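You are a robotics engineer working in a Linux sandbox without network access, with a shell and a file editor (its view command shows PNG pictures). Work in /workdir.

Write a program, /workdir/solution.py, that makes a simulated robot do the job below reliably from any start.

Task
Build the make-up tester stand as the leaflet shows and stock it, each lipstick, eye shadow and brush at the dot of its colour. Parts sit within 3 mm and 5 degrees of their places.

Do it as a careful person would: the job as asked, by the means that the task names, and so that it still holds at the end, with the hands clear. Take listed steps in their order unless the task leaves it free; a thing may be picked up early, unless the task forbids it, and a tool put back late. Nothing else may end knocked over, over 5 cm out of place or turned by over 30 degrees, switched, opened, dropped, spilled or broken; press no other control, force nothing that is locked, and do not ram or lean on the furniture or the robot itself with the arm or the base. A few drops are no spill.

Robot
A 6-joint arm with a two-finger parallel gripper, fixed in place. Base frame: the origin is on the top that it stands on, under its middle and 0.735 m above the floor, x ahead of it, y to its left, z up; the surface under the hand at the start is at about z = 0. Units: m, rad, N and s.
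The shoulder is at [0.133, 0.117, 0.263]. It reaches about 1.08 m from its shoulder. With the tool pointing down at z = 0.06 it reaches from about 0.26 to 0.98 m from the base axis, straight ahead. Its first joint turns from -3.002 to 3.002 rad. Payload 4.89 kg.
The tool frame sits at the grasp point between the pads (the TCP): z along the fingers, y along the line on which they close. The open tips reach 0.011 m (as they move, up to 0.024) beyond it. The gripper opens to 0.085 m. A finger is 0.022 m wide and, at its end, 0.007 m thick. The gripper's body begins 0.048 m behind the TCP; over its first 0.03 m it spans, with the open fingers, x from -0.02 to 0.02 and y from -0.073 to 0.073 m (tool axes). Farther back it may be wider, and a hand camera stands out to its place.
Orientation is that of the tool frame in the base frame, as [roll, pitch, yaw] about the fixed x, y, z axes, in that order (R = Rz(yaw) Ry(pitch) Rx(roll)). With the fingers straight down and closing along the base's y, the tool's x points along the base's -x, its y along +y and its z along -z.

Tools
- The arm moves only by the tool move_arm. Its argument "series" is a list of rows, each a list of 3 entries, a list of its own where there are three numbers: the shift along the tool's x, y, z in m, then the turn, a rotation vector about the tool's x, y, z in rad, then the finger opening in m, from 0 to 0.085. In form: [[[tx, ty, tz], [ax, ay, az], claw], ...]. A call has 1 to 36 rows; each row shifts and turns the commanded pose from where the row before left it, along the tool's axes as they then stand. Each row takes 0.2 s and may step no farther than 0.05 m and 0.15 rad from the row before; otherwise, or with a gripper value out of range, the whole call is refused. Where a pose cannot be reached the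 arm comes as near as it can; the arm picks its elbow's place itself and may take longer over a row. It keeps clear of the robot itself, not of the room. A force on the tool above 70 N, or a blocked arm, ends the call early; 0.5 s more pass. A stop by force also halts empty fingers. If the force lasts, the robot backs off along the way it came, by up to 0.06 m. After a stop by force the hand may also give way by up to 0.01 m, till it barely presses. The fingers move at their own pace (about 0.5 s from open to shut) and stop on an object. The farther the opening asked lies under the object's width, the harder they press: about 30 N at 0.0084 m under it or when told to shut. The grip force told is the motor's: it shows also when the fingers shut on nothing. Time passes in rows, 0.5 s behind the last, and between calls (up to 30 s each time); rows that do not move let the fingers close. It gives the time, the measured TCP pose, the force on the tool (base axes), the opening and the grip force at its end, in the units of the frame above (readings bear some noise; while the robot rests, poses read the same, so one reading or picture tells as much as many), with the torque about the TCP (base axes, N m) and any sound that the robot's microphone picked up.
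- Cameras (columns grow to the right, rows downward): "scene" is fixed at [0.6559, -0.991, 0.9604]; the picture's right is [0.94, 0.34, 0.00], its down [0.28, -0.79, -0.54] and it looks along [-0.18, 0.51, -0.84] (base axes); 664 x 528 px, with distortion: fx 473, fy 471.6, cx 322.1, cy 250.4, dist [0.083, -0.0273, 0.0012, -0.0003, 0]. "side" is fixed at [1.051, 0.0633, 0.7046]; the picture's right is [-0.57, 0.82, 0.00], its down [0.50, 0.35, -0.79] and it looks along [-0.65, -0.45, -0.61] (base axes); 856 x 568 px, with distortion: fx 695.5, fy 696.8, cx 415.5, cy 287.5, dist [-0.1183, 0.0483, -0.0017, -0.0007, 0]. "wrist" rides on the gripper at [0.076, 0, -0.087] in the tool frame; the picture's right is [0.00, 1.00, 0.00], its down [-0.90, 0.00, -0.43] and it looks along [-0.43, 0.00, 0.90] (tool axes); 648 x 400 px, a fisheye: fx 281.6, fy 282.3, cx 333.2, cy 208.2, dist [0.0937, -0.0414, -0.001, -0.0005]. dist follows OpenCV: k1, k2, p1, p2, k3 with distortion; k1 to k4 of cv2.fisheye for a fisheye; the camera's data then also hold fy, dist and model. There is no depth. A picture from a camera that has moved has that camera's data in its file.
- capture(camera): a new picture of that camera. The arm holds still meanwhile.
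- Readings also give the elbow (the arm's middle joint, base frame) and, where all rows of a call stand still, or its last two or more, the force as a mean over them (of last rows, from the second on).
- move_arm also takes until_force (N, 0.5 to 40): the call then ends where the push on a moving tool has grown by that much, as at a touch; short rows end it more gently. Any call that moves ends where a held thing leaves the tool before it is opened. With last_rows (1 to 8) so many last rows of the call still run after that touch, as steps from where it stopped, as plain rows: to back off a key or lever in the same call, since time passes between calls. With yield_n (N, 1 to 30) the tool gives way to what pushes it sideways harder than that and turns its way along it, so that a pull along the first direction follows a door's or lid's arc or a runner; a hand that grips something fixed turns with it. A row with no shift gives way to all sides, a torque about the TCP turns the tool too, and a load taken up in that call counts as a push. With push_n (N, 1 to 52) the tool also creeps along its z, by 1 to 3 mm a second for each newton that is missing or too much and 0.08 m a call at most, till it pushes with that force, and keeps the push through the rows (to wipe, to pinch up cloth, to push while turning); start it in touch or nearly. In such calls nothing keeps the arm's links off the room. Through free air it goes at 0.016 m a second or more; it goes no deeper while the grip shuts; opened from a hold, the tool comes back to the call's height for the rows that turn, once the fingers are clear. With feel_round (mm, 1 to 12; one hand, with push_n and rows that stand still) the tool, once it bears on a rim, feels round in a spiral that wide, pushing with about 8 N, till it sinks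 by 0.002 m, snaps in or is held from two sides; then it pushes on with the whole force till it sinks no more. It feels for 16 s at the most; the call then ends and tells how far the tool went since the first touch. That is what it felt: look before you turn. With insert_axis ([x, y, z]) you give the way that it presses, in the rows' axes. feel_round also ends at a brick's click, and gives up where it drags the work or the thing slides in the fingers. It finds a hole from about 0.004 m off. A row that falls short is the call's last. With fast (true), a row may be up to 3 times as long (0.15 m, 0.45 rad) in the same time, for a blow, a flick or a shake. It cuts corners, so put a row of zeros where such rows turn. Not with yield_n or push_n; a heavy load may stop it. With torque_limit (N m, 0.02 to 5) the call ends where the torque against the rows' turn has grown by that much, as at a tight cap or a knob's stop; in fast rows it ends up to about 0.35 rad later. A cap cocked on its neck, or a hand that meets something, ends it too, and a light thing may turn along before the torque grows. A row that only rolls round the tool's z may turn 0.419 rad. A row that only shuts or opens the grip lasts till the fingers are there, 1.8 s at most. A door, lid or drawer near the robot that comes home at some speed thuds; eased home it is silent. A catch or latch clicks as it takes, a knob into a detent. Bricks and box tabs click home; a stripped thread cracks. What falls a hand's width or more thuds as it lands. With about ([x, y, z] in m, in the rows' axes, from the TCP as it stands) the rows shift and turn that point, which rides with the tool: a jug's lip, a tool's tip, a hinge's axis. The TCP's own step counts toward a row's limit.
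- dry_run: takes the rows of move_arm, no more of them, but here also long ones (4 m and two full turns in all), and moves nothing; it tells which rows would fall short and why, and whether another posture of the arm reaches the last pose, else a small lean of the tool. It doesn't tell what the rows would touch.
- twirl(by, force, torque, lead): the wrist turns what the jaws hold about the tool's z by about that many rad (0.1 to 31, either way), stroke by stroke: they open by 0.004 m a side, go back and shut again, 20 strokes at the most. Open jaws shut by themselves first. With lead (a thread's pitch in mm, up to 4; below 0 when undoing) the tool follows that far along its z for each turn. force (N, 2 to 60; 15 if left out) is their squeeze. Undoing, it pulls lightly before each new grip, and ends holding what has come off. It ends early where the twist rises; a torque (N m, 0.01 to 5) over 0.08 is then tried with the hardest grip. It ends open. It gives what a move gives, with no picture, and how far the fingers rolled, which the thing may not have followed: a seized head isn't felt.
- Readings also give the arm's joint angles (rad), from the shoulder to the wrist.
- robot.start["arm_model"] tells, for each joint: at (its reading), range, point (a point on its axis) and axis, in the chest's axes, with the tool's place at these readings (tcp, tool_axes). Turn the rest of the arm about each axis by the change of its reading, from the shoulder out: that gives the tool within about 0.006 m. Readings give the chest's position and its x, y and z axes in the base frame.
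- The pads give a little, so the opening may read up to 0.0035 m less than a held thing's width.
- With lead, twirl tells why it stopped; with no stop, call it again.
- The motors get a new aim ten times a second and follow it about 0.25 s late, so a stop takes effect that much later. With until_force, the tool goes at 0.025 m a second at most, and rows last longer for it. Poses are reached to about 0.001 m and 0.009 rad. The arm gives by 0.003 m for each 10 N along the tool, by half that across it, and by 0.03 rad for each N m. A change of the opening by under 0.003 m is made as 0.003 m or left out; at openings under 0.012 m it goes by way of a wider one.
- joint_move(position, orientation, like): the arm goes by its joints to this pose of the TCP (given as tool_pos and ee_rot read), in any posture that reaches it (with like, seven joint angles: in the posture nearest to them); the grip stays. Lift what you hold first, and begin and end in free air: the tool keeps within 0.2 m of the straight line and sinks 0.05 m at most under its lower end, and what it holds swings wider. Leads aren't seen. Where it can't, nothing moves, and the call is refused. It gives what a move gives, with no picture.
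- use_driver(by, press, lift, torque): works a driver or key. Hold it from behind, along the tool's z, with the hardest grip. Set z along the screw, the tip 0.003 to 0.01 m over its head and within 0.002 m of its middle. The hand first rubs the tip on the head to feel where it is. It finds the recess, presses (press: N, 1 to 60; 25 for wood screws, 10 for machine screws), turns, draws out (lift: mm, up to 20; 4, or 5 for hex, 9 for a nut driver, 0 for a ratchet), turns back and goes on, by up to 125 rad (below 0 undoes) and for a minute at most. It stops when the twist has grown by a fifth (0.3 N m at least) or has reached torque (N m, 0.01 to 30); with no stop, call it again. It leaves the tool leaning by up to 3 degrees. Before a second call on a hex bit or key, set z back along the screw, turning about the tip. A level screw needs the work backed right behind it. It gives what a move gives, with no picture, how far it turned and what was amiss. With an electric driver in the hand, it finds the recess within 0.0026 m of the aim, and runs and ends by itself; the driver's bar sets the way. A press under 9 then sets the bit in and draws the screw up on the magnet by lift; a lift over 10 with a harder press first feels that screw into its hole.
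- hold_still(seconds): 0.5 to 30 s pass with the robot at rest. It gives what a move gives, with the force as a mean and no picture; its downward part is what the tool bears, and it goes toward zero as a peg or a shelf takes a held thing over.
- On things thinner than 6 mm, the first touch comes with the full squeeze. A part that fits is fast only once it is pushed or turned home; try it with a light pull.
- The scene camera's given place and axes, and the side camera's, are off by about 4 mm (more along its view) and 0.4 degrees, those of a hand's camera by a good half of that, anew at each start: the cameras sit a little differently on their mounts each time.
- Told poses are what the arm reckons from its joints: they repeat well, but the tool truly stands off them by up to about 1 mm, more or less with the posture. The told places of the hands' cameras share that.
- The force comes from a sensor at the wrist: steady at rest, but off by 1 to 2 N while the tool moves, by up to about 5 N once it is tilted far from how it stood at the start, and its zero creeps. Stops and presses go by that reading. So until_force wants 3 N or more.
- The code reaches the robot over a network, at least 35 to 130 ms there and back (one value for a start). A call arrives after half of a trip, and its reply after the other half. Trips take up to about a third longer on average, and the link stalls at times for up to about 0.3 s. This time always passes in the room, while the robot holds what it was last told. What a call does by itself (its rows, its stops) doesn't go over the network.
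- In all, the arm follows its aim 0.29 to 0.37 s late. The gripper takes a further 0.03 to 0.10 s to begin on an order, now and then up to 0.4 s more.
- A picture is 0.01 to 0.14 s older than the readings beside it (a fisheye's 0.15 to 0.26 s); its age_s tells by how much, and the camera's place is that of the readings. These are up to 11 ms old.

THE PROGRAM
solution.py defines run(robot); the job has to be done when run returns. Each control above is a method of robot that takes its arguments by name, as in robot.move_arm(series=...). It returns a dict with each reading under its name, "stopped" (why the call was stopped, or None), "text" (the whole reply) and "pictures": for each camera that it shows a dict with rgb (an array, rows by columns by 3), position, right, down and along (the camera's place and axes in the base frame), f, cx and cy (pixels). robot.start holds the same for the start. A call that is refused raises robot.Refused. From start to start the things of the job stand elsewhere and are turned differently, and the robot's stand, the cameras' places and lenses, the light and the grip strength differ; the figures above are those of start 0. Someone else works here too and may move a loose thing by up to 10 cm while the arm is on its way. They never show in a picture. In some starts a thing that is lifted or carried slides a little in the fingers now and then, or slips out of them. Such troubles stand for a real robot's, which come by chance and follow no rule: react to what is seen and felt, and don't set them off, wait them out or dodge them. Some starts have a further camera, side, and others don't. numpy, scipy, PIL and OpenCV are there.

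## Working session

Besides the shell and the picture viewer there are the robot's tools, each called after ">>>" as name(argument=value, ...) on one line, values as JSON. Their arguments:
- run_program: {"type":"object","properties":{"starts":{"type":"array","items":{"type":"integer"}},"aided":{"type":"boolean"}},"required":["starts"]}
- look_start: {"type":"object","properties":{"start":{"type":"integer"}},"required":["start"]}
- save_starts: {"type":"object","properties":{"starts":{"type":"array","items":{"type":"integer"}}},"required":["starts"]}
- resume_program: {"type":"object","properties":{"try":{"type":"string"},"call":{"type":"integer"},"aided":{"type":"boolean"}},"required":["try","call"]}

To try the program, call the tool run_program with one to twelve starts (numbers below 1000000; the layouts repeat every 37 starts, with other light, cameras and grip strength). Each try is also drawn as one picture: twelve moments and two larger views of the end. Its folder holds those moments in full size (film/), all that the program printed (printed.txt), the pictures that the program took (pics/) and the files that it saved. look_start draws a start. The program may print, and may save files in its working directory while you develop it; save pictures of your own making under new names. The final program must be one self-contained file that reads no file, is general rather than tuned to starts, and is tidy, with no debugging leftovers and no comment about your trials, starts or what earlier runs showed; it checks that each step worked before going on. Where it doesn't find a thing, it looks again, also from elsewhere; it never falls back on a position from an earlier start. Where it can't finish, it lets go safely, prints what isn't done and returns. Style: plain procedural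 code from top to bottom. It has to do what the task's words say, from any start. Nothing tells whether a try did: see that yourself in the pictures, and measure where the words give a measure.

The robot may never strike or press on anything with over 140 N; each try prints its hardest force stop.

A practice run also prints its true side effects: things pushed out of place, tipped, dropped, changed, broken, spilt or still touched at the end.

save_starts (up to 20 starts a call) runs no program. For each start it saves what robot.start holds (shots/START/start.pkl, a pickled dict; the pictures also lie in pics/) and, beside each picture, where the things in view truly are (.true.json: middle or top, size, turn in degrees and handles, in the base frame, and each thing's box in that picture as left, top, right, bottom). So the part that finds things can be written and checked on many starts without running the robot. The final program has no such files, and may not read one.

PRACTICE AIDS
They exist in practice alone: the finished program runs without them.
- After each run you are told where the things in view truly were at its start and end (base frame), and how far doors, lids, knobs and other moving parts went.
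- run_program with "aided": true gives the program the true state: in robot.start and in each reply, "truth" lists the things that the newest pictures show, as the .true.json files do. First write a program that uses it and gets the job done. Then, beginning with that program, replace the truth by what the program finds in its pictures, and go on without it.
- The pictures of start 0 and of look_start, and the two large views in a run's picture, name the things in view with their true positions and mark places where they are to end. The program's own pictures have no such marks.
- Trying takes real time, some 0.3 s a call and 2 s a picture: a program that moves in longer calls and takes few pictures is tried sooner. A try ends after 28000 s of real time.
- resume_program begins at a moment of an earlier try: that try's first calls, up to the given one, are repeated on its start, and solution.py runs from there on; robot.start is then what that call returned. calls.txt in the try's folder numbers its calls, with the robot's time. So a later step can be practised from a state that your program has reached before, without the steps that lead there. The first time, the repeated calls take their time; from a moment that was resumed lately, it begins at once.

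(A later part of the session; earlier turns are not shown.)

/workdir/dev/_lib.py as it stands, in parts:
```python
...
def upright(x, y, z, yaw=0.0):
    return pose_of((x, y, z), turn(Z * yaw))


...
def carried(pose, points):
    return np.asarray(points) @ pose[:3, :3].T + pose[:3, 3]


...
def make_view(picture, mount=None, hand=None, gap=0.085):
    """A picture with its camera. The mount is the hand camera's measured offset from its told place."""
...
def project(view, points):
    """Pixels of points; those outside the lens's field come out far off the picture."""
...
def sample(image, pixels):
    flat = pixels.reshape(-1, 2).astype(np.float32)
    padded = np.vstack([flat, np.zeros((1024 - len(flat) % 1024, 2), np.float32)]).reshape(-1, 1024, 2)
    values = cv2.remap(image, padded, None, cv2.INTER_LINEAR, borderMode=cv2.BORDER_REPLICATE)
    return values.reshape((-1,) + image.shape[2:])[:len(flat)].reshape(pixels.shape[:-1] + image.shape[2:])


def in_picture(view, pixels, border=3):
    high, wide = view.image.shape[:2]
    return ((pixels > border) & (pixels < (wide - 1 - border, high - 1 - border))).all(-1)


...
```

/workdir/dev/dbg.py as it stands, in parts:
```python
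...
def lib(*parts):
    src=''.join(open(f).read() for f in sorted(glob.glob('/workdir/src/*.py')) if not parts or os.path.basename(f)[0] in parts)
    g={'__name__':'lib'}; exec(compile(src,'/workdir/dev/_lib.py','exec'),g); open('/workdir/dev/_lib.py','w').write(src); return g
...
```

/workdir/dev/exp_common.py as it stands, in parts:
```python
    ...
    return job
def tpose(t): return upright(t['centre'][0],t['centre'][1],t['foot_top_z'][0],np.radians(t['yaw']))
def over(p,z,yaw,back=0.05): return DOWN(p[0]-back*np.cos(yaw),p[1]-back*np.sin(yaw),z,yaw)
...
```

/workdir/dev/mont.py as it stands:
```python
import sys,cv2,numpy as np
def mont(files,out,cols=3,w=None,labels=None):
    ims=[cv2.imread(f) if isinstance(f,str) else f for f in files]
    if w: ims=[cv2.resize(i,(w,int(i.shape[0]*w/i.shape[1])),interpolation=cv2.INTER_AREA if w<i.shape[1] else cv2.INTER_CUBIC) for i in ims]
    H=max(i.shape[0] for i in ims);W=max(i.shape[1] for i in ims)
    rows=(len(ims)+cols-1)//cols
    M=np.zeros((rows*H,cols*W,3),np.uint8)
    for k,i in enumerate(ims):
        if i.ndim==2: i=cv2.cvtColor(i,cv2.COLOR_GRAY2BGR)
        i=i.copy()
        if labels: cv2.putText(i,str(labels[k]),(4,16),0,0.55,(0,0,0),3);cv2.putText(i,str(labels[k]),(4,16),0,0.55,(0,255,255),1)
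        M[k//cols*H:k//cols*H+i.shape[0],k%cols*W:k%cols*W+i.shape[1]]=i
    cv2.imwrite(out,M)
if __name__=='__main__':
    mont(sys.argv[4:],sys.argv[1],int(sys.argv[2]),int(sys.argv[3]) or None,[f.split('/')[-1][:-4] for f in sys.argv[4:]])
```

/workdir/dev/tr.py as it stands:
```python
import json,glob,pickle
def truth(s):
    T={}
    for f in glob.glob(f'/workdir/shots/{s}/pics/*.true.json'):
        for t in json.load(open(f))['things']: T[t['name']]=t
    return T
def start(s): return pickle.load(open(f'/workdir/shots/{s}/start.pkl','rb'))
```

View /workdir/start0/pics/000_scene.png

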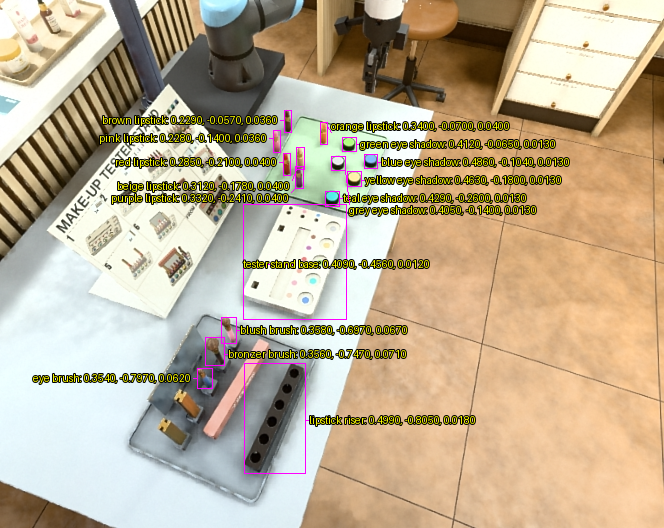

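```bash
cd /workdir; python3 -c "
import sys; sys.path.insert(0,'dev')
from mont import mont
mont([f'shots/{s}/pics/000_scene.png' for s in (0,1,4,8,15,25,31,33,36)],'v/a.png',3,640,[0,1,4,8,15,25,31,33,36])
"; ls shots/0 shots/0/pics runs/006_start33; cat runs/006_start33/printed.txt | head -120
```

```text
runs/006_start33:
calls.txt
film
film.png
log.pkl
pics
printed.txt
solution.py

shots/0:
pics
start.pkl

shots/0/pics:
000_scene.json
000_scene.png
000_scene.true.json
000_side.json
000_side.png
000_side.true.json
000_wrist.json
000_wrist.png
000_wrist.true.json
cal 0.99671054 [0.5009, -0.0022, 0.0004]
cal 0.9769737 [0.5007, -0.0022, 0.0007]
cal 1.0 [0.4986, 0.0008, 0.0004]
cal 0.9966858 [0.499, 0.0009, 0.0006]
mount [-0.2983, -2.2911, -0.3788] [-0.1233, 0.1317, 0.0137] med 0.1777848045200017
touch base t 25.3 [0.4561, 0.0211, 0.047] F [-0.2, 0.3, 1.1] T [-0.04, 0.0, 0.03] gap 0.0 19.3 | row 7: the force on the tool changed by as m | []
[-0.1, 0.1, 0.7]
still t 26.3 [0.4562, 0.0212, 0.047] F [-0.1, 0.1, 0.7] T [-0.03, 0.0, 0.03] gap 0.0 18.7 |  | []
riser [0.3611, -0.3101, 0.0022] 0.68858266
held [0.3954, 1.2113, 35.0752]
base [0.5001, -0.0008, 0.0001] 0.8939394
err [-1.1385, 0.7233, 4.4727]
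inhand [-1.5319, 0.8507, 34.3746] [0.0003, -0.026, -0.002] 0.22456509 [0.1656, 0.1719, 0.2776, 2.9861, 6.1315, 2.1872]
touch t 57.3 [0.4788, -0.0089, 0.0563] F [0.3, 0.0, -1.4] T [-0.03, 0.05, 0.03] gap 0.03 25.7 | row 5: the force on the tool changed by as m | []
foot z 21.229192265302483
feel t 66.4 [0.4771, -0.0075, 0.0498] F [0.7, -0.1, 0.1] T [0.02, 0.05, 0.01] gap 0.03 26.0 | row 6: it sank and bears again, or is held f | ['the tool went since the first touch: [-0.0003, 0.0013, -0.0031]']
foot [-23.4344, 10.65, 14.6926]
still t 67.5 [0.477, -0.0077, 0.0498] F [0.3, 0.0, 0.3] T [-0.07, 0.14, -0.01] gap 0.03 26.5 |  | []
orange lipstick [0.7574, 0.2762, 0.0047] 0.7734914
held [-0.2034, -0.0016, 46.1218]
base [0.5004, 0.0004, 0.0] 0.98039216
err [-0.0955, -0.1039, 3.1686]
inhand [0.4477, -0.2788, 46.4229] [-0.0003, 0.0137, 0.0] 0.7802408 [0.5887, 0.068, 0.7128, 2.3185, 8.8976, 2.9999]
touch t 91.3 [0.4657, -0.0189, 0.0765] F [0.0, -0.1, 1.0] T [0.0, -0.02, 0.04] gap 0.018 18.3 | row 11: the force on the tool changed by as  | []
foot z 30.37938888166062
feel t 97.3 [0.4652, -0.0166, 0.0768] F [0.4, 0.0, 0.4] T [-0.01, -0.04, 0.0] gap 0.018 19.2 | row 6: it sank and bears again, or is held f | ['the tool went since the first touch: [-0.0005, 0.0025, -0.0001]']
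foot [-37.9483, 9.2953, 30.6685]
still t 98.3 [0.4651, -0.0166, 0.0768] F [0.3, 0.0, 0.7] T [0.03, -0.03, 0.0] gap 0.018 18.6 |  | []
beige lipstick [0.6952, 0.2025, 0.0046] 0.5867484
held [-0.2307, 0.3421, 45.5707]
base [0.5001, 0.0003, -0.0] 0.96568626
err [-0.5375, 0.3573, 3.3281]
inhand [0.3116, -0.2015, 45.6295] [0.0, 0.0071, 0.0] 0.68929255 [0.6559, 0.0781, 0.7878, 2.4955, 9.4927, 3.0]
touch t 122.1 [0.416, -0.0607, 0.0762] F [0.3, -0.1, 0.7] T [0.0, 0.06, 0.02] gap 0.0176 23.6 | row 11: the force on the tool changed by as  | []
foot z 30.62906135293029
feel t 129.5 [0.4149, -0.0634, 0.0761] F [0.5, 0.4, -0.1] T [-0.06, 0.07, 0.0] gap 0.0176 23.1 | row 6: it sank and bears again, or is held f | ['the tool went since the first touch: [-0.0014, -0.0027, 0.0001]']
foot [-105.769, 7.1403, 30.5368]
still t 130.6 [0.415, -0.0634, 0.0761] F [0.3, 0.3, 0.1] T [-0.01, 0.05, 0.0] gap 0.0176 23.7 |  | []
blue eye shadow [0.8102, 0.1606, 0.0044] 0.8466201
held [-0.1577, 0.5935, 31.7906]
base [0.4995, -0.0005, 0.0] 0.8519737
err [-0.5667, -0.0828, 4.075]
inhand [-0.5913, 0.8293, 32.7683] [-0.0002, 0.0185, -0.0] 0.7042331 [0.3383, 0.1152, 0.4663, 2.905, 10.9279, 3.0]
touch t 154.9 [0.4571, -0.1096, 0.0488] F [0.4, 0.6, 0.8] T [-0.11, 0.04, 0.02] gap 0.036 20.1 | row 7: the force on the tool changed by as m | []
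foot z 17.01041709025454
feel t 160.7 [0.4578, -0.109, 0.0486] F [0.0, -0.5, 0.7] T [-0.05, 0.0, 0.0] gap 0.036 20.4 | row 6: it sank and bears again, or is held f | ['the tool went since the first touch: [0.0004, 0.0006, 0.0001]']
foot [-101.8715, -55.9126, 16.7707]
still t 161.8 [0.4578, -0.109, 0.0486] F [-0.1, -0.5, 0.3] T [-0.04, 0.01, 0.0] gap 0.036 20.9 |  | []
green eye shadow [0.8171, 0.283, 0.0032] 0.8723607
held [0.1701, -0.2345, 31.7902]
base [0.4995, -0.0006, -0.0] 0.91814566
err [-0.476, 0.7803, 4.64]
inhand [0.4064, 0.0589, 32.1279] [-0.0008, 0.0071, 0.0] 0.56852907 [0.4327, 0.1436, 0.6847, 2.9271, 14.7797, 3.0]
touch t 190.1 [0.5354, -0.043, 0.0526] F [0.1, -0.3, 0.5] T [-0.05, -0.05, 0.01] gap 0.0352 19.5 | row 6: the force on the tool changed by as m | []
foot z 20.809005207292856
feel t 197.2 [0.5344, -0.0465, 0.0476] F [0.2, -0.2, 0.9] T [-0.03, 0.02, 0.01] gap 0.0352 19.9 | row 6: it sank and bears again, or is held f | ['the tool went since the first touch: [-0.001, -0.0035, -0.0048]']
foot [-3.2459, -57.3293, 15.8409]
still t 198.2 [0.5345, -0.0465, 0.0476] F [0.3, 0.5, 0.2] T [-0.06, 0.04, 0.03] gap 0.0352 19.6 |  | []
post [0.2038, -0.291, 0.0017] 0.6213592
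held [-0.0498, -0.3836, 104.3618]
base [0.4987, -0.0022, -0.0001] 0.9263566
err [-0.644, 0.8446, 4.984]
inhand [-4.0892, -0.8647, 102.2499] [0.0028, -0.0197, -0.0001] 0.87323946 [0.978, 0.0966, 1.1234, 1.562, 15.2262, 2.9828]
touch t 231.1 [0.3781, -0.0198, 0.1071] F [0.2, -0.4, 0.5] T [0.03, -0.01, 0.02] gap 0.014 22.0 | row 15: the force on the tool changed by as  | []
foot z 2.7376752617858795
feel t 248.3 [0.3766, -0.0212, 0.1051] F [1.8, 1.8, 5.2] T [0.1, -0.17, 0.02] gap 0.014 22.0 |  | ['the tool went since the first touch: [-0.0016, -0.0013, -0.002]']
foot [-105.5179, 62.89, 0.7869]
still t 249.4 [0.3766, -0.0212, 0.1051] F [1.9, 1.9, 5.2] T [0.07, -0.11, 0.02] gap 0.014 22.1 |  | []
post [0.2391, -0.2541, 0.0038] 0.41671467
held [0.8548, -2.586, 105.4357]
base [0.4985, -0.0025, -0.0001] 0.81650656
err [-5.0878, 1.0761, 0.7141]
inhand [-0.0866, -2.5252, 104.6058] [-0.0002, -0.0004, 0.0] 0.14614037 [1.883, 0.2054, 1.5961, 2.7576, 24.0004, 2.9937]
touch t 285.0 [0.4988, 0.0888, 0.1282] F [0.5, -0.3, 0.3] T [0.03, 0.04, 0.01] gap 0.014 21.6 | row 3: the force on the tool changed by as m | []
foot z 22.75757564769125
feel t 302.2 [0.4971, 0.0876, 0.1259] F [1.0, -1.4, 7.7] T [0.0, -0.1, 0.0] gap 0.014 22.2 |  | ['the tool went since the first touch: [-0.0019, -0.001, -0.0023]']
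foot [56.1545, 67.0234, 20.5335]
still t 303.3 [0.497, 0.0877, 0.1259] F [1.0, -1.0, 7.4] T [-0.04, -0.1, 0.01] gap 0.014 22.0 |  | []
```

View /workdir/v/a.png

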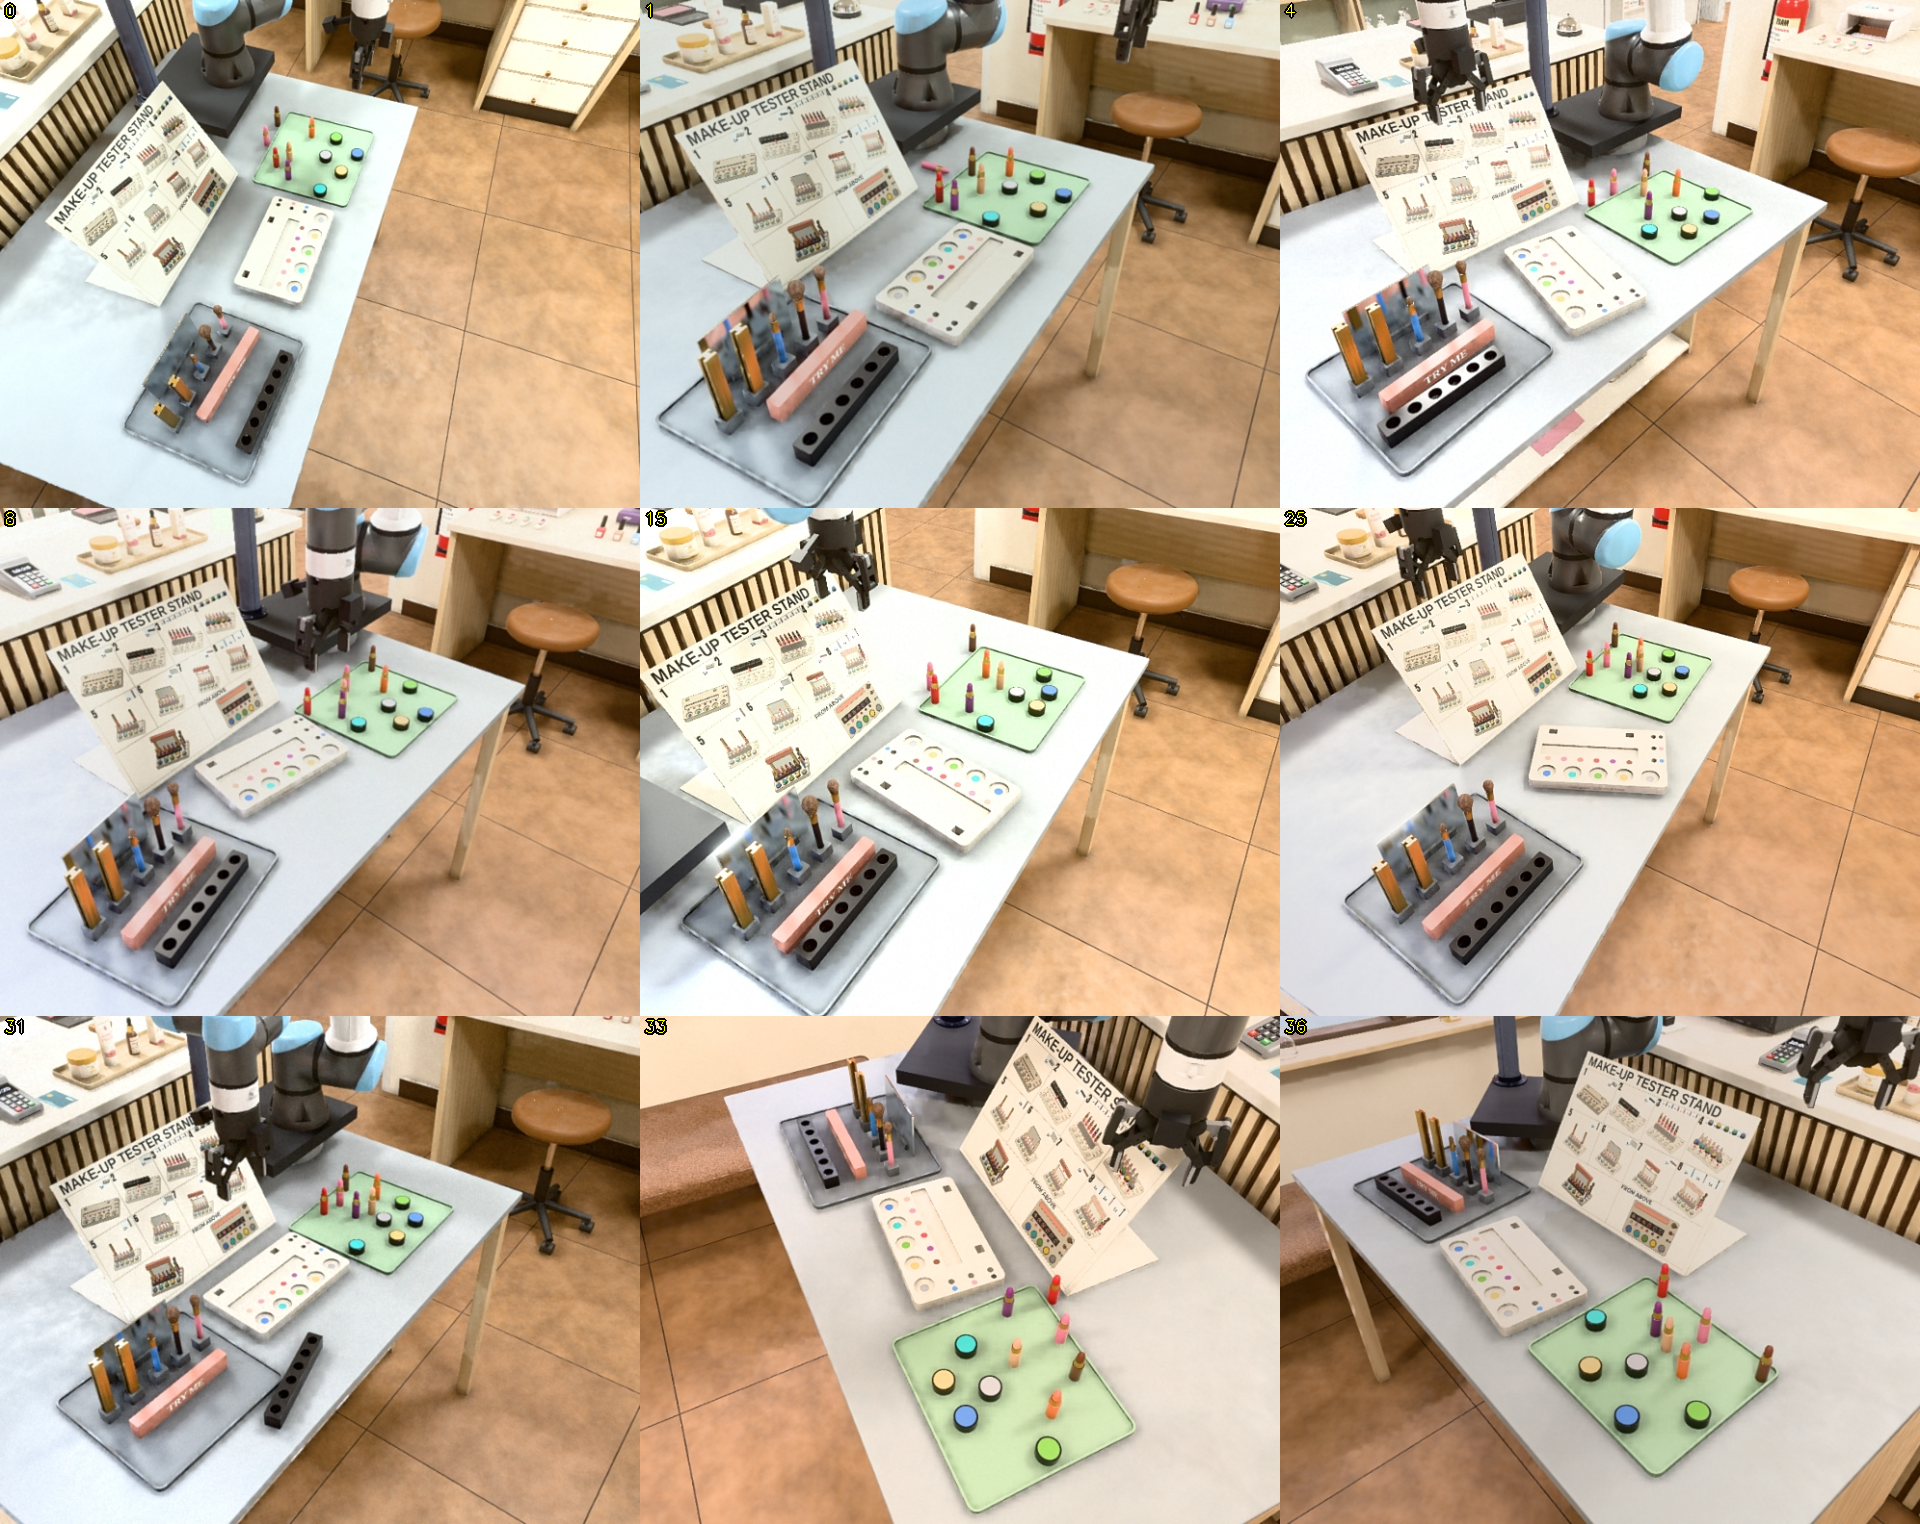

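```bash
cd /workdir; ls runs/006_start33/film; python3 -c "
import sys,glob,cv2; sys.path.insert(0,'dev')
from mont import mont
fs=sorted(glob.glob('runs/006_start33/film/*.png'))
print(cv2.imread(fs[0]).shape)
mont(fs[:12],'v/a.png',4,480,[f.split('/')[-1] for f in fs])
"; head -c 1500 runs/006_start33/calls.txt
```

```text
00_0s.png
01_23s.png
02_41s.png
03_66s.png
04_87s.png
05_111s.png
06_130s.png
07_155s.png
08_185s.png
09_224s.png
10_262s.png
11_307s.png
(400, 640, 3)
1 1.1 s move_arm
2 5.0 s move_arm
3 7.4 s move_arm
4 7.5 s capture
5 9.3 s move_arm
6 9.4 s capture
7 15.9 s move_arm
8 15.9 s capture
9 17.8 s move_arm
10 17.9 s capture
11 23.2 s move_arm
12 25.3 s move_arm
13 26.3 s hold_still
14 28.0 s move_arm
15 34.4 s move_arm
16 36.0 s move_arm
17 36.1 s capture
18 37.7 s move_arm
19 37.8 s capture
20 39.3 s move_arm
21 41.0 s move_arm
22 42.6 s move_arm
23 42.7 s capture
24 50.6 s move_arm
25 52.4 s move_arm
26 52.5 s capture
27 54.0 s move_arm
28 55.6 s move_arm
29 55.7 s capture
30 57.3 s move_arm
31 66.4 s move_arm
32 67.5 s hold_still
33 67.5 s capture
34 69.2 s move_arm
35 70.6 s move_arm
36 70.7 s capture
37 74.2 s move_arm
38 75.6 s move_arm
39 75.7 s capture
40 77.4 s move_arm
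41 77.4 s capture
42 78.9 s move_arm
43 80.6 s move_arm
44 82.0 s move_arm
45 82.1 s capture
46 85.3 s move_arm
47 85.4 s capture
48 87.1 s move_arm
49 88.5 s move_arm
50 88.6 s capture
51 91.3 s move_arm
52 97.3 s move_arm
53 98.3 s hold_still
54 98.4 s capture
55 100.1 s move_arm
56 101.5 s move_arm
57 101.6 s capture
58 104.9 s move_arm
59 106.3 s move_arm
60 106.4 s capture
61 108.1 s move_arm
62 108.1 s capture
63 109.6 s move_arm
64 111.3 s move_arm
65 112.7 s move_arm
66 112.8 s capture
67 115.9 s move_arm
68 115.9 s capture
69 117.8 s move_arm
70 119.3 s move_arm
71 119.3 s capture
72 122.1 s move_arm
73 129.5 s move_arm
74 130.6 s hold_still
75 130.7 s capture
76 132.3 s move_arm
77 133.8 s move_arm
78 133.8 s capture
79 137.7 s move_arm
80 139
```

View /workdir/v/a.png

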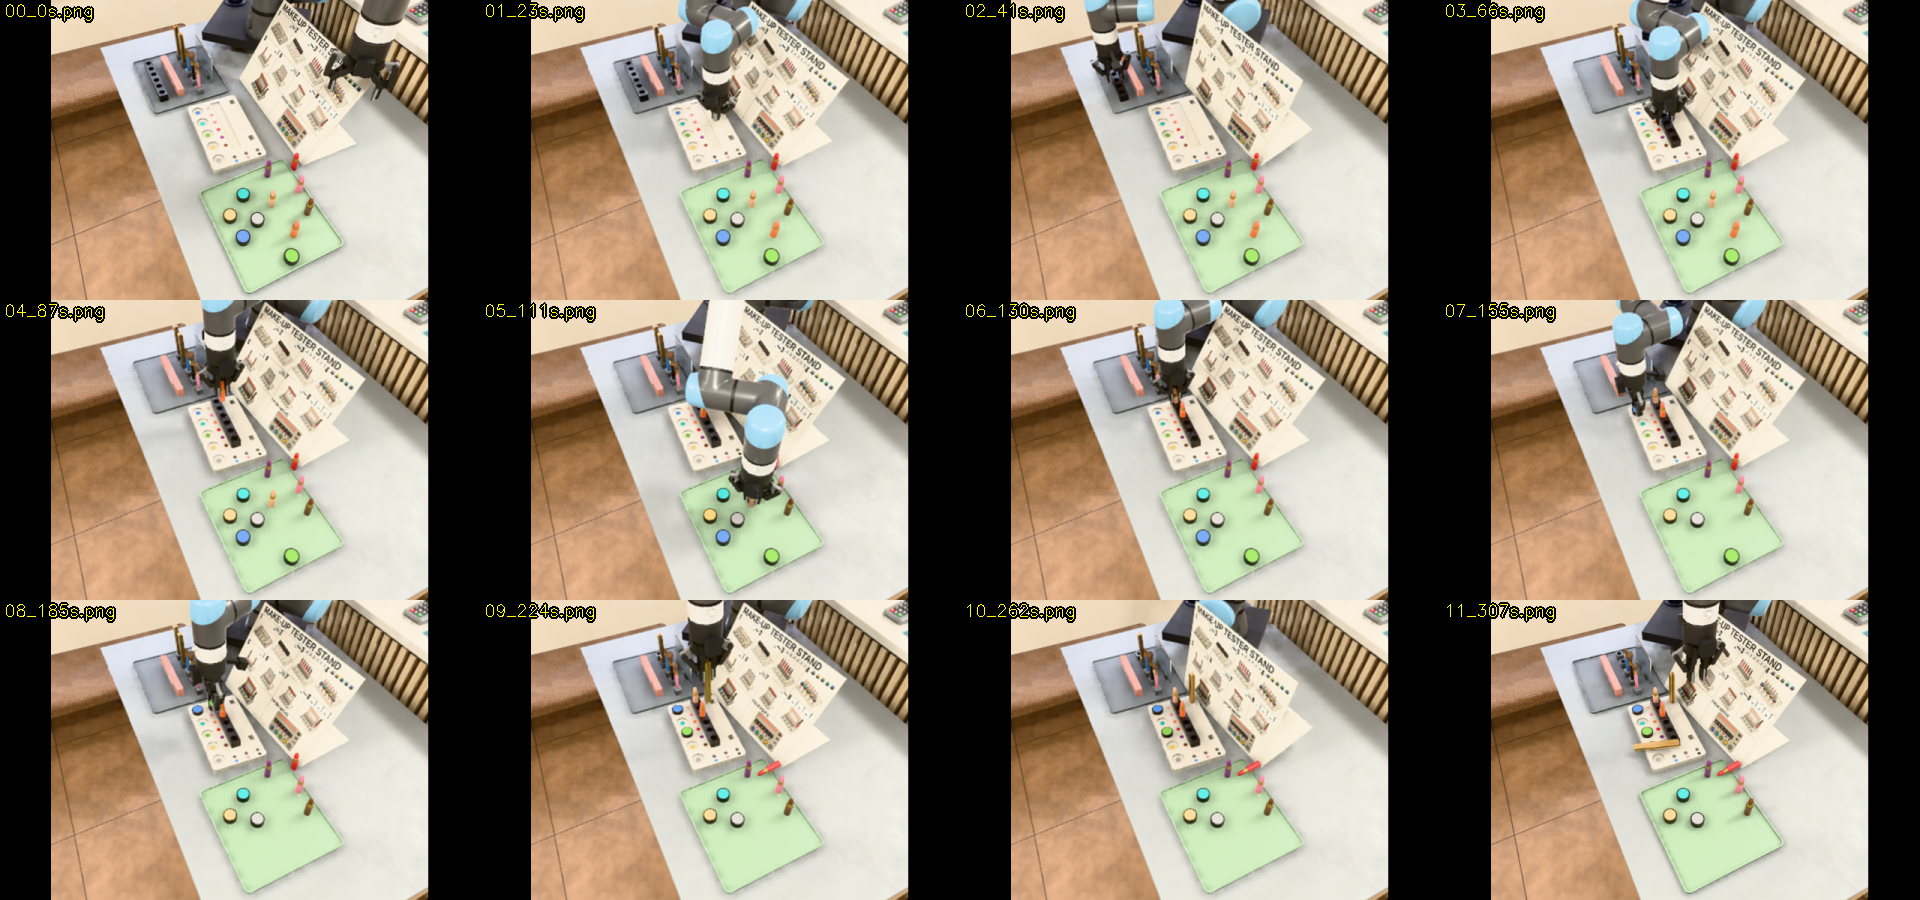

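```bash
cd /workdir; python3 -c "
import sys,glob,cv2; sys.path.insert(0,'dev')
from mont import mont
fs=sorted(glob.glob('runs/006_start33/film/*.png'))
k=[0,2,8,9,10,11]
mont([cv2.imread(fs[i])[0:280,130:570] for i in k],'v/a.png',3,660,[fs[i].split('/')[-1] for i in k])
"
```

```text
(no output)
```

View /workdir/v/a.png

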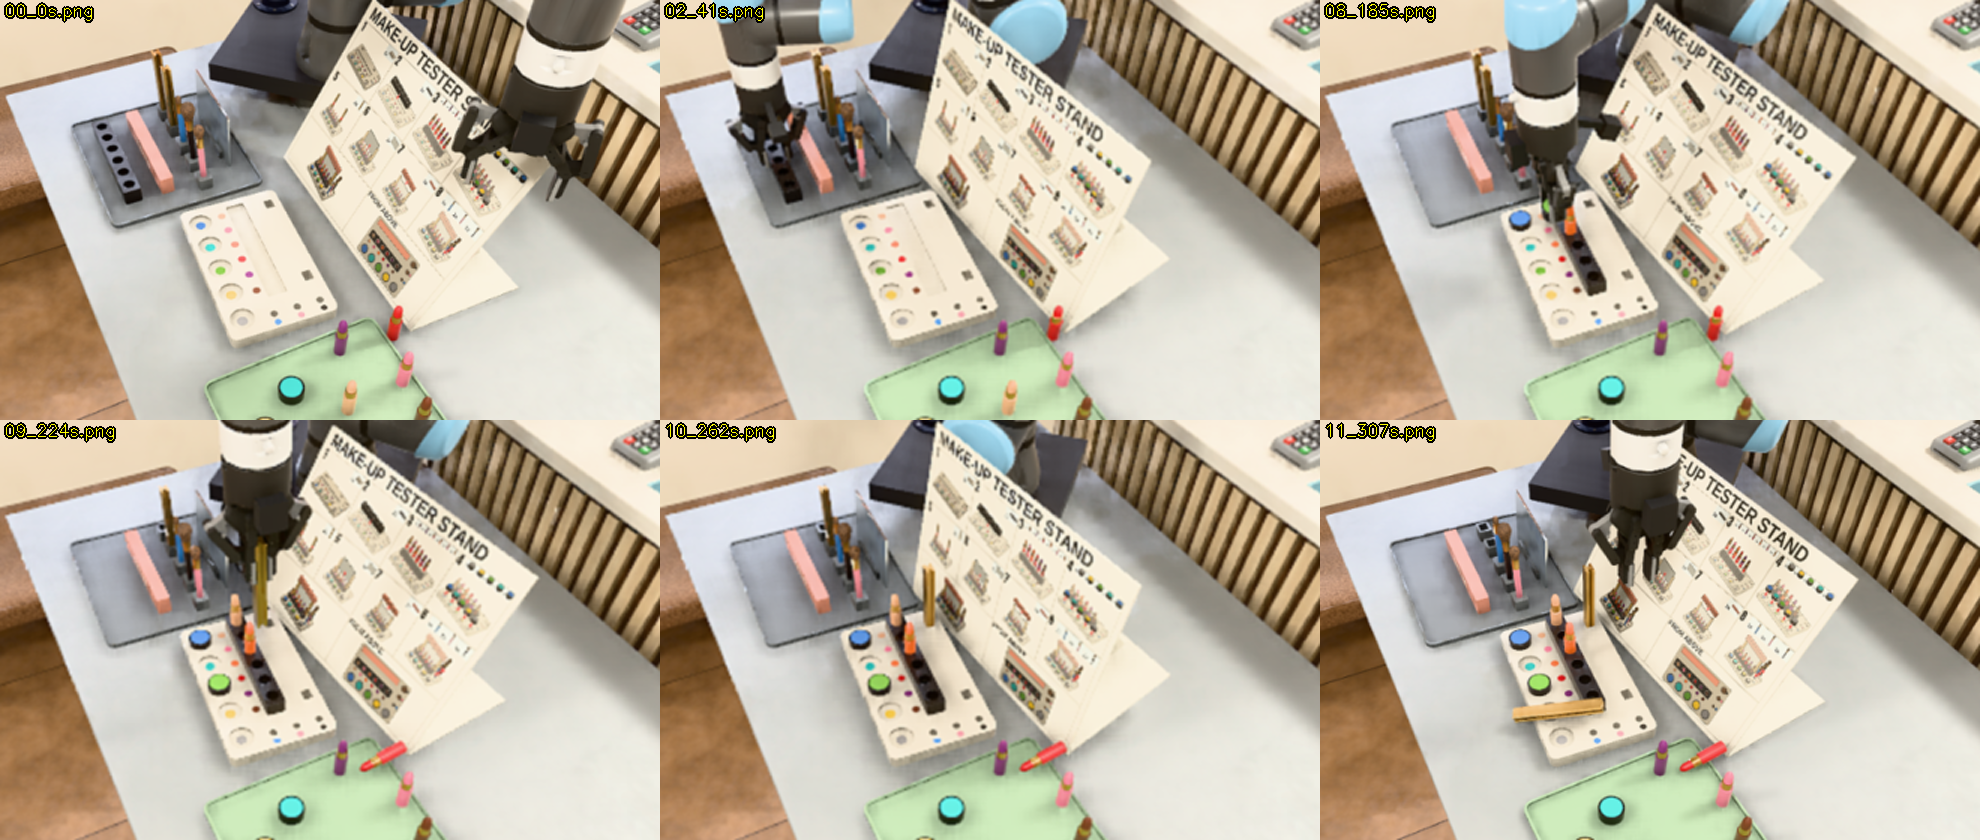

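```bash
cd /workdir; cat > dev/leaf.py <<'EOF'
from dbg import *
from scipy.optimize import least_squares
L=lib('a','b','d','e'); globals().update({k:v for k,v in L.items() if not k.startswith('__')})
def leafpts(p,uv,lean=np.radians(30)):
    loc=np.c_[uv[:,0],uv[:,1]*np.sin(lean),uv[:,1]*np.cos(lean)]
    return carried(upright(p[0],p[1],0,p[2]),loc)
def rect(v,p,m=0.02,res=0.001,lean=np.radians(30)):
    u,w=np.meshgrid(np.arange(-0.18-m,0.18+m,res),np.arange(0.30+m,-m,-res))
    px=project(v,leafpts(p,np.c_[u.ravel(),w.ravel()],lean)); return np.clip(sample(v.image,px).reshape(u.shape+(3,)),0,255).astype(np.uint8)
if __name__=='__main__':
    ims=[]
    for s in (0,):
        st=start(s)
        for c in ('scene','side'):
            v=make_view(st['pictures'][c]); ims.append(rect(v,[0.19,-0.51,np.pi/2])[...,::-1])
    mont(ims,'v/a.png',2,800)
    for s in range(37):
        T=truth(s); b=T['tester stand base']; e=T.get('eye brush'); print(s,list(start(s)['pictures'].keys()),np.round(b['centre'][:2],2),round(b['yaw']),None if e is None else (np.round(e['centre'][:2],2),round(e['yaw'])))
EOF
cd dev; python3 leaf.py 2>&1 | tail -40; mv v/a.png ../v/ 2>/dev/null; cd ..; sed -i "s#'v/a.png'#'/workdir/v/a.png'#" dev/leaf.py; python3 dev/leaf.py >/dev/null
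```

```text
0 ['scene', 'wrist', 'side'] [ 0.41 -0.46] 91 (array([ 0.35, -0.8 ]), 88)
1 ['scene', 'wrist', 'side'] [ 0.44 -0.45] -91 (array([ 0.32, -0.76]), 93)
2 ['scene', 'wrist', 'side'] [ 0.37 -0.48] 5 (array([ 0.35, -0.79]), 82)
3 ['scene', 'wrist', 'side'] [0.56 0.07] 43 (array([ 0.32, -0.17]), 50)
4 ['scene', 'wrist', 'side'] [ 0.39 -0.51] -11 (array([ 0.35, -0.8 ]), 95)
5 ['scene', 'wrist', 'side'] [ 0.49 -0.39] 97 (array([ 0.16, -0.33]), -5)
6 ['scene', 'wrist', 'side'] [ 0.53 -0.02] -68 (array([ 0.27, -0.19]), 42)
7 ['scene', 'wrist', 'side'] [ 0.4  -0.44] 90 (array([ 0.33, -0.74]), 90)
8 ['scene', 'wrist', 'side'] [ 0.28 -0.5 ] 80 (array([ 0.31, -0.84]), 102)
9 ['scene', 'wrist', 'side'] [ 0.55 -0.04] 108 (array([ 0.26, -0.23]), 43)
10 ['scene', 'wrist', 'side'] [0.57 0.07] 38 (array([ 0.34, -0.16]), 42)
11 ['scene', 'wrist', 'side'] [0.59 0.04] -37 (array([ 0.35, -0.16]), 53)
12 ['scene', 'wrist', 'side'] [ 0.42 -0.44] 85 (array([ 0.36, -0.77]), 98)
13 ['scene', 'wrist', 'side'] [ 0.44 -0.36] 90 (array([ 0.18, -0.34]), -9)
14 ['scene', 'wrist', 'side'] [ 0.38 -0.45] -33 (array([ 0.34, -0.8 ]), 85)
15 ['scene', 'wrist', 'side'] [ 0.44 -0.4 ] 81 (array([ 0.18, -0.32]), -1)
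16 ['scene', 'wrist', 'side'] [ 0.38 -0.46] 173 (array([ 0.35, -0.76]), 101)
17 ['scene', 'wrist', 'side'] [ 0.54 -0.04] 37 (array([ 0.28, -0.22]), 41)
18 ['scene', 'wrist', 'side'] [ 0.53 -0.03] 38 (array([ 0.27, -0.24]), 38)
19 ['scene', 'wrist', 'side'] [ 0.56 -0.07] 99 (array([ 0.27, -0.23]), 37)
20 ['scene', 'wrist', 'side'] [ 0.54 -0.01] -33 (array([ 0.27, -0.21]), 51)
21 ['scene', 'wrist', 'side'] [0.6  0.04] -52 (array([ 0.37, -0.12]), 41)
22 ['scene', 'wrist', 'side'] [ 0.41 -0.46] -172 (array([ 0.35, -0.75]), 76)
23 ['scene', 'wrist', 'side'] [ 0.36 -0.46] 89 (array([ 0.35, -0.77]), 88)
24 ['scene', 'wrist', 'side'] [ 0.54 -0.03] 136 (array([ 0.26, -0.22]), 43)
25 ['scene', 'wrist', 'side'] [ 0.42 -0.5 ] 26 (array([ 0.33, -0.84]), 84)
26 ['scene', 'wrist', 'side'] [ 0.42 -0.43] 179 (array([ 0.33, -0.75]), 93)
27 ['scene', 'wrist', 'side'] [0.64 0.03] -34 (array([ 0.34, -0.14]), 55)
28 ['scene', 'wrist', 'side'] [ 0.52 -0.05] 155 (array([ 0.26, -0.23]), 39)
29 ['scene', 'wrist', 'side'] [0.59 0.05] -39 (array([ 0.38, -0.12]), 36)
30 ['scene', 'wrist', 'side'] [ 0.55 -0.05] 123 (array([ 0.26, -0.22]), 51)
31 ['scene', 'wrist', 'side'] [ 0.34 -0.44] 87 (array([ 0.33, -0.75]), 87)
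32 ['scene', 'wrist', 'side'] [ 0.37 -0.43] -168 (array([ 0.32, -0.76]), 91)
33 ['scene', 'wrist', 'side'] [ 0.5 -0. ] 40 (array([ 0.28, -0.22]), 44)
34 ['scene', 'wrist', 'side'] [0.5 0. ] 38 (array([ 0.24, -0.25]), 43)
35 ['scene', 'wrist', 'side'] [ 0.39 -0.47] 18 (array([ 0.33, -0.8 ]), 94)
36 ['scene', 'wrist', 'side'] [ 0.55 -0.05] 38 (array([ 0.26, -0.23]), 51)
```

View /workdir/v/a.png

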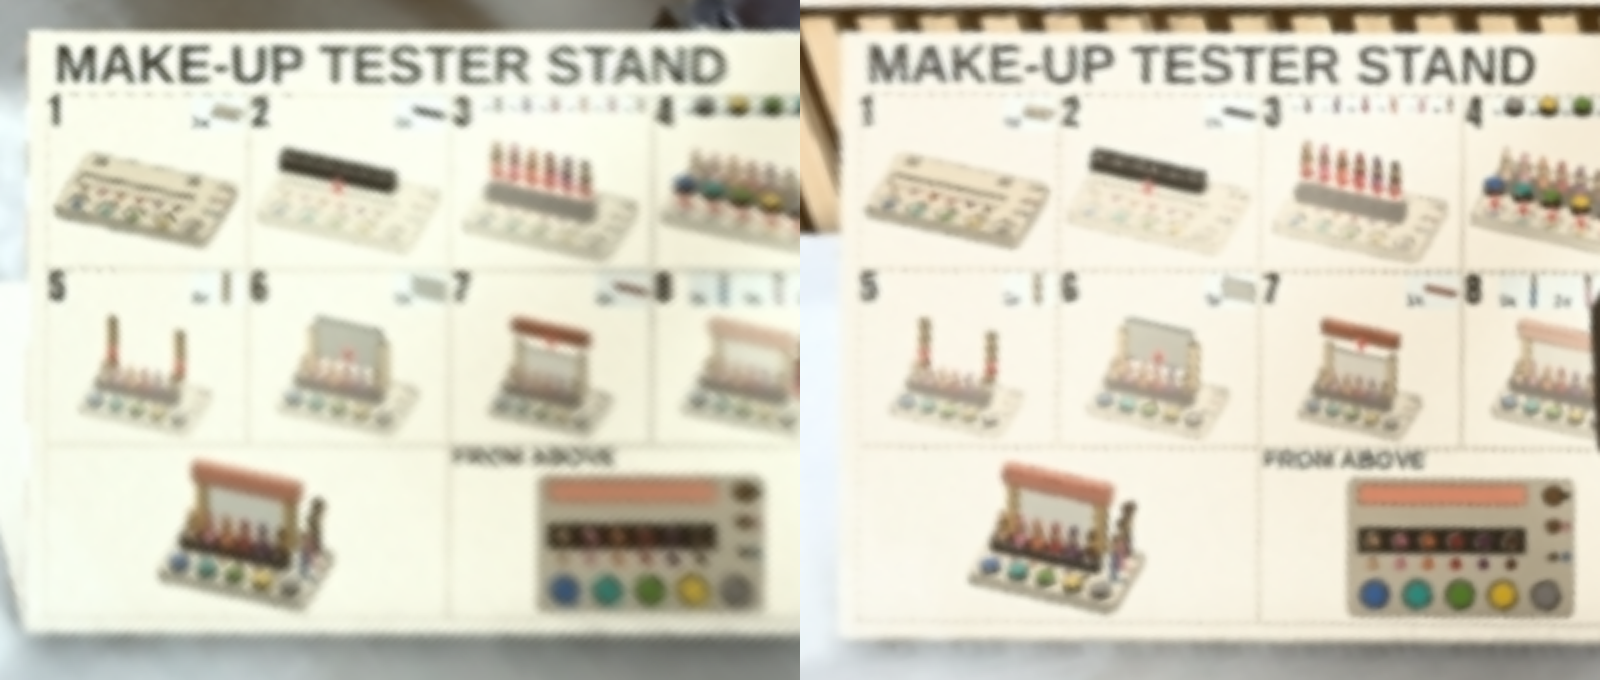

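```bash
cd /workdir; cat > dev/col.py <<'EOF'
from dbg import *
L=lib('a','b','d','e'); globals().update({k:v for k,v in L.items() if not k.startswith('__')})
def tpose(t): return upright(t['centre'][0],t['centre'][1],t['foot_top_z'][0],np.radians(t['yaw']))
from collections import defaultdict
D=defaultdict(list)
sw=defaultdict(list)
for s in range(37):
    st=start(s); T=truth(s)
    for c in ('scene','side','wrist'):
        v=make_view(st['pictures'][c])
        b=tpose(T['tester stand base'])
        g=np.stack(np.meshgrid(np.arange(0.1,0.9,0.02),np.arange(-0.9,0.4,0.02),[0]),-1).reshape(-1,3)
        px=project(v,g); px=px[in_picture(v,px)]; col=sample(v.image,px)
        sat=np.ptp(col,axis=1)/col.max(1); ok=(sat<0.2)&(col.max(1)>110)
        w=np.median(col[ok],0) if ok.sum()>20 else np.array([220,220,220.])
        D['white '+c].append(w)
        def add(n,P):
            px=project(v,np.atleast_2d(P))
            if in_picture(v,px).all():
                # allow for camera error: most saturated / as is
                k=np.median(sample(v.image,px),0); D[n].append(k/w*220); sw[n].append(k)
        for n,t in T.items():
            p=tpose(t)
            if 'lipstick' in n and 'riser' not in n: add(n,carried(p,[[0,0,z] for z in (0.012,0.02,0.028,0.06)]))
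            if 'shadow' in n: add(n,carried(p,[0,0,0.018]))
            if 'brush' in n: add(n,carried(p,[[0,0,z] for z in (0.04,0.05,0.06)])); add('head',carried(p,[0,0,0.111]))
            if 'riser' in n: add(n,carried(p,[[x,0,0.024] for x in (-0.066,-0.033,0,0.033,0.066)]))
        add('base',carried(b,[[x,0.04,0.0225] for x in (-0.06,0,0.06)]))
        if 'eye brush' in T:
            R=tpose(T['eye brush']); add('post',carried(R,[[x,0,z] for x in (-0.055,-0.105) for z in (0.06,0.09,0.11)])); add('header',carried(R,[[x,-0.06,0.03] for x in (-0.05,0,0.05)])); add('tray',carried(R,[[x,y,0] for x in (-0.13,0.13) for y in (-0.03,-0.09)]))
for n in sorted(D):
    a=np.array(D[n]); print(f'{n:20s}',len(a),np.percentile(a,[15,50,85],axis=0).round().astype(int).tolist())
im=np.zeros((len(sw)*26,111*12+200,3),np.uint8)
for i,n in enumerate(sorted(sw)):
    cv2.putText(im,n,(2,i*26+18),0,0.5,(255,255,255))
    for j,k in enumerate(sw[n]): im[i*26:i*26+24,200+j*12:212+j*12]=k[::-1]
cv2.imwrite('/workdir/v/a.png',im)
EOF
python3 dev/col.py
```

```text
base                 102 [[226, 223, 226], [237, 229, 235], [251, 239, 245]]
beige lipstick       105 [[174, 134, 98], [208, 169, 133], [233, 187, 160]]
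blue eye shadow      111 [[123, 165, 222], [133, 172, 248], [144, 177, 262]]
blush brush          95 [[171, 117, 135], [213, 146, 167], [236, 157, 178]]
bronzer brush        90 [[33, 21, 18], [48, 34, 31], [100, 99, 97]]
brown lipstick       103 [[95, 68, 42], [120, 86, 57], [145, 118, 95]]
eye brush            84 [[52, 92, 122], [73, 110, 167], [92, 128, 202]]
green eye shadow     110 [[162, 204, 112], [174, 226, 134], [181, 235, 147]]
grey eye shadow      110 [[213, 207, 214], [226, 218, 231], [235, 223, 239]]
head                 254 [[102, 73, 52], [128, 97, 79], [155, 124, 120]]
header               85 [[224, 172, 172], [236, 185, 183], [249, 194, 199]]
lipstick riser       88 [[54, 45, 47], [84, 76, 77], [137, 132, 145]]
orange lipstick      107 [[197, 108, 55], [219, 133, 87], [235, 153, 115]]
pink lipstick        104 [[180, 106, 112], [213, 136, 147], [232, 148, 169]]
post                 81 [[99, 65, 25], [159, 105, 50], [190, 115, 71]]
purple lipstick      104 [[106, 59, 84], [130, 78, 110], [159, 123, 132]]
red lipstick         96 [[165, 49, 38], [192, 63, 50], [215, 132, 113]]
teal eye shadow      111 [[90, 213, 221], [112, 228, 239], [131, 237, 249]]
tray                 83 [[145, 145, 159], [166, 166, 180], [178, 177, 192]]
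white scene          37 [[197, 201, 188], [221, 224, 205], [238, 237, 219]]
white side           37 [[217, 219, 201], [227, 230, 211], [241, 240, 223]]
white wrist          37 [[214, 212, 200], [233, 237, 217], [250, 249, 230]]
yellow eye shadow    111 [[220, 204, 161], [235, 212, 175], [249, 220, 181]]
```

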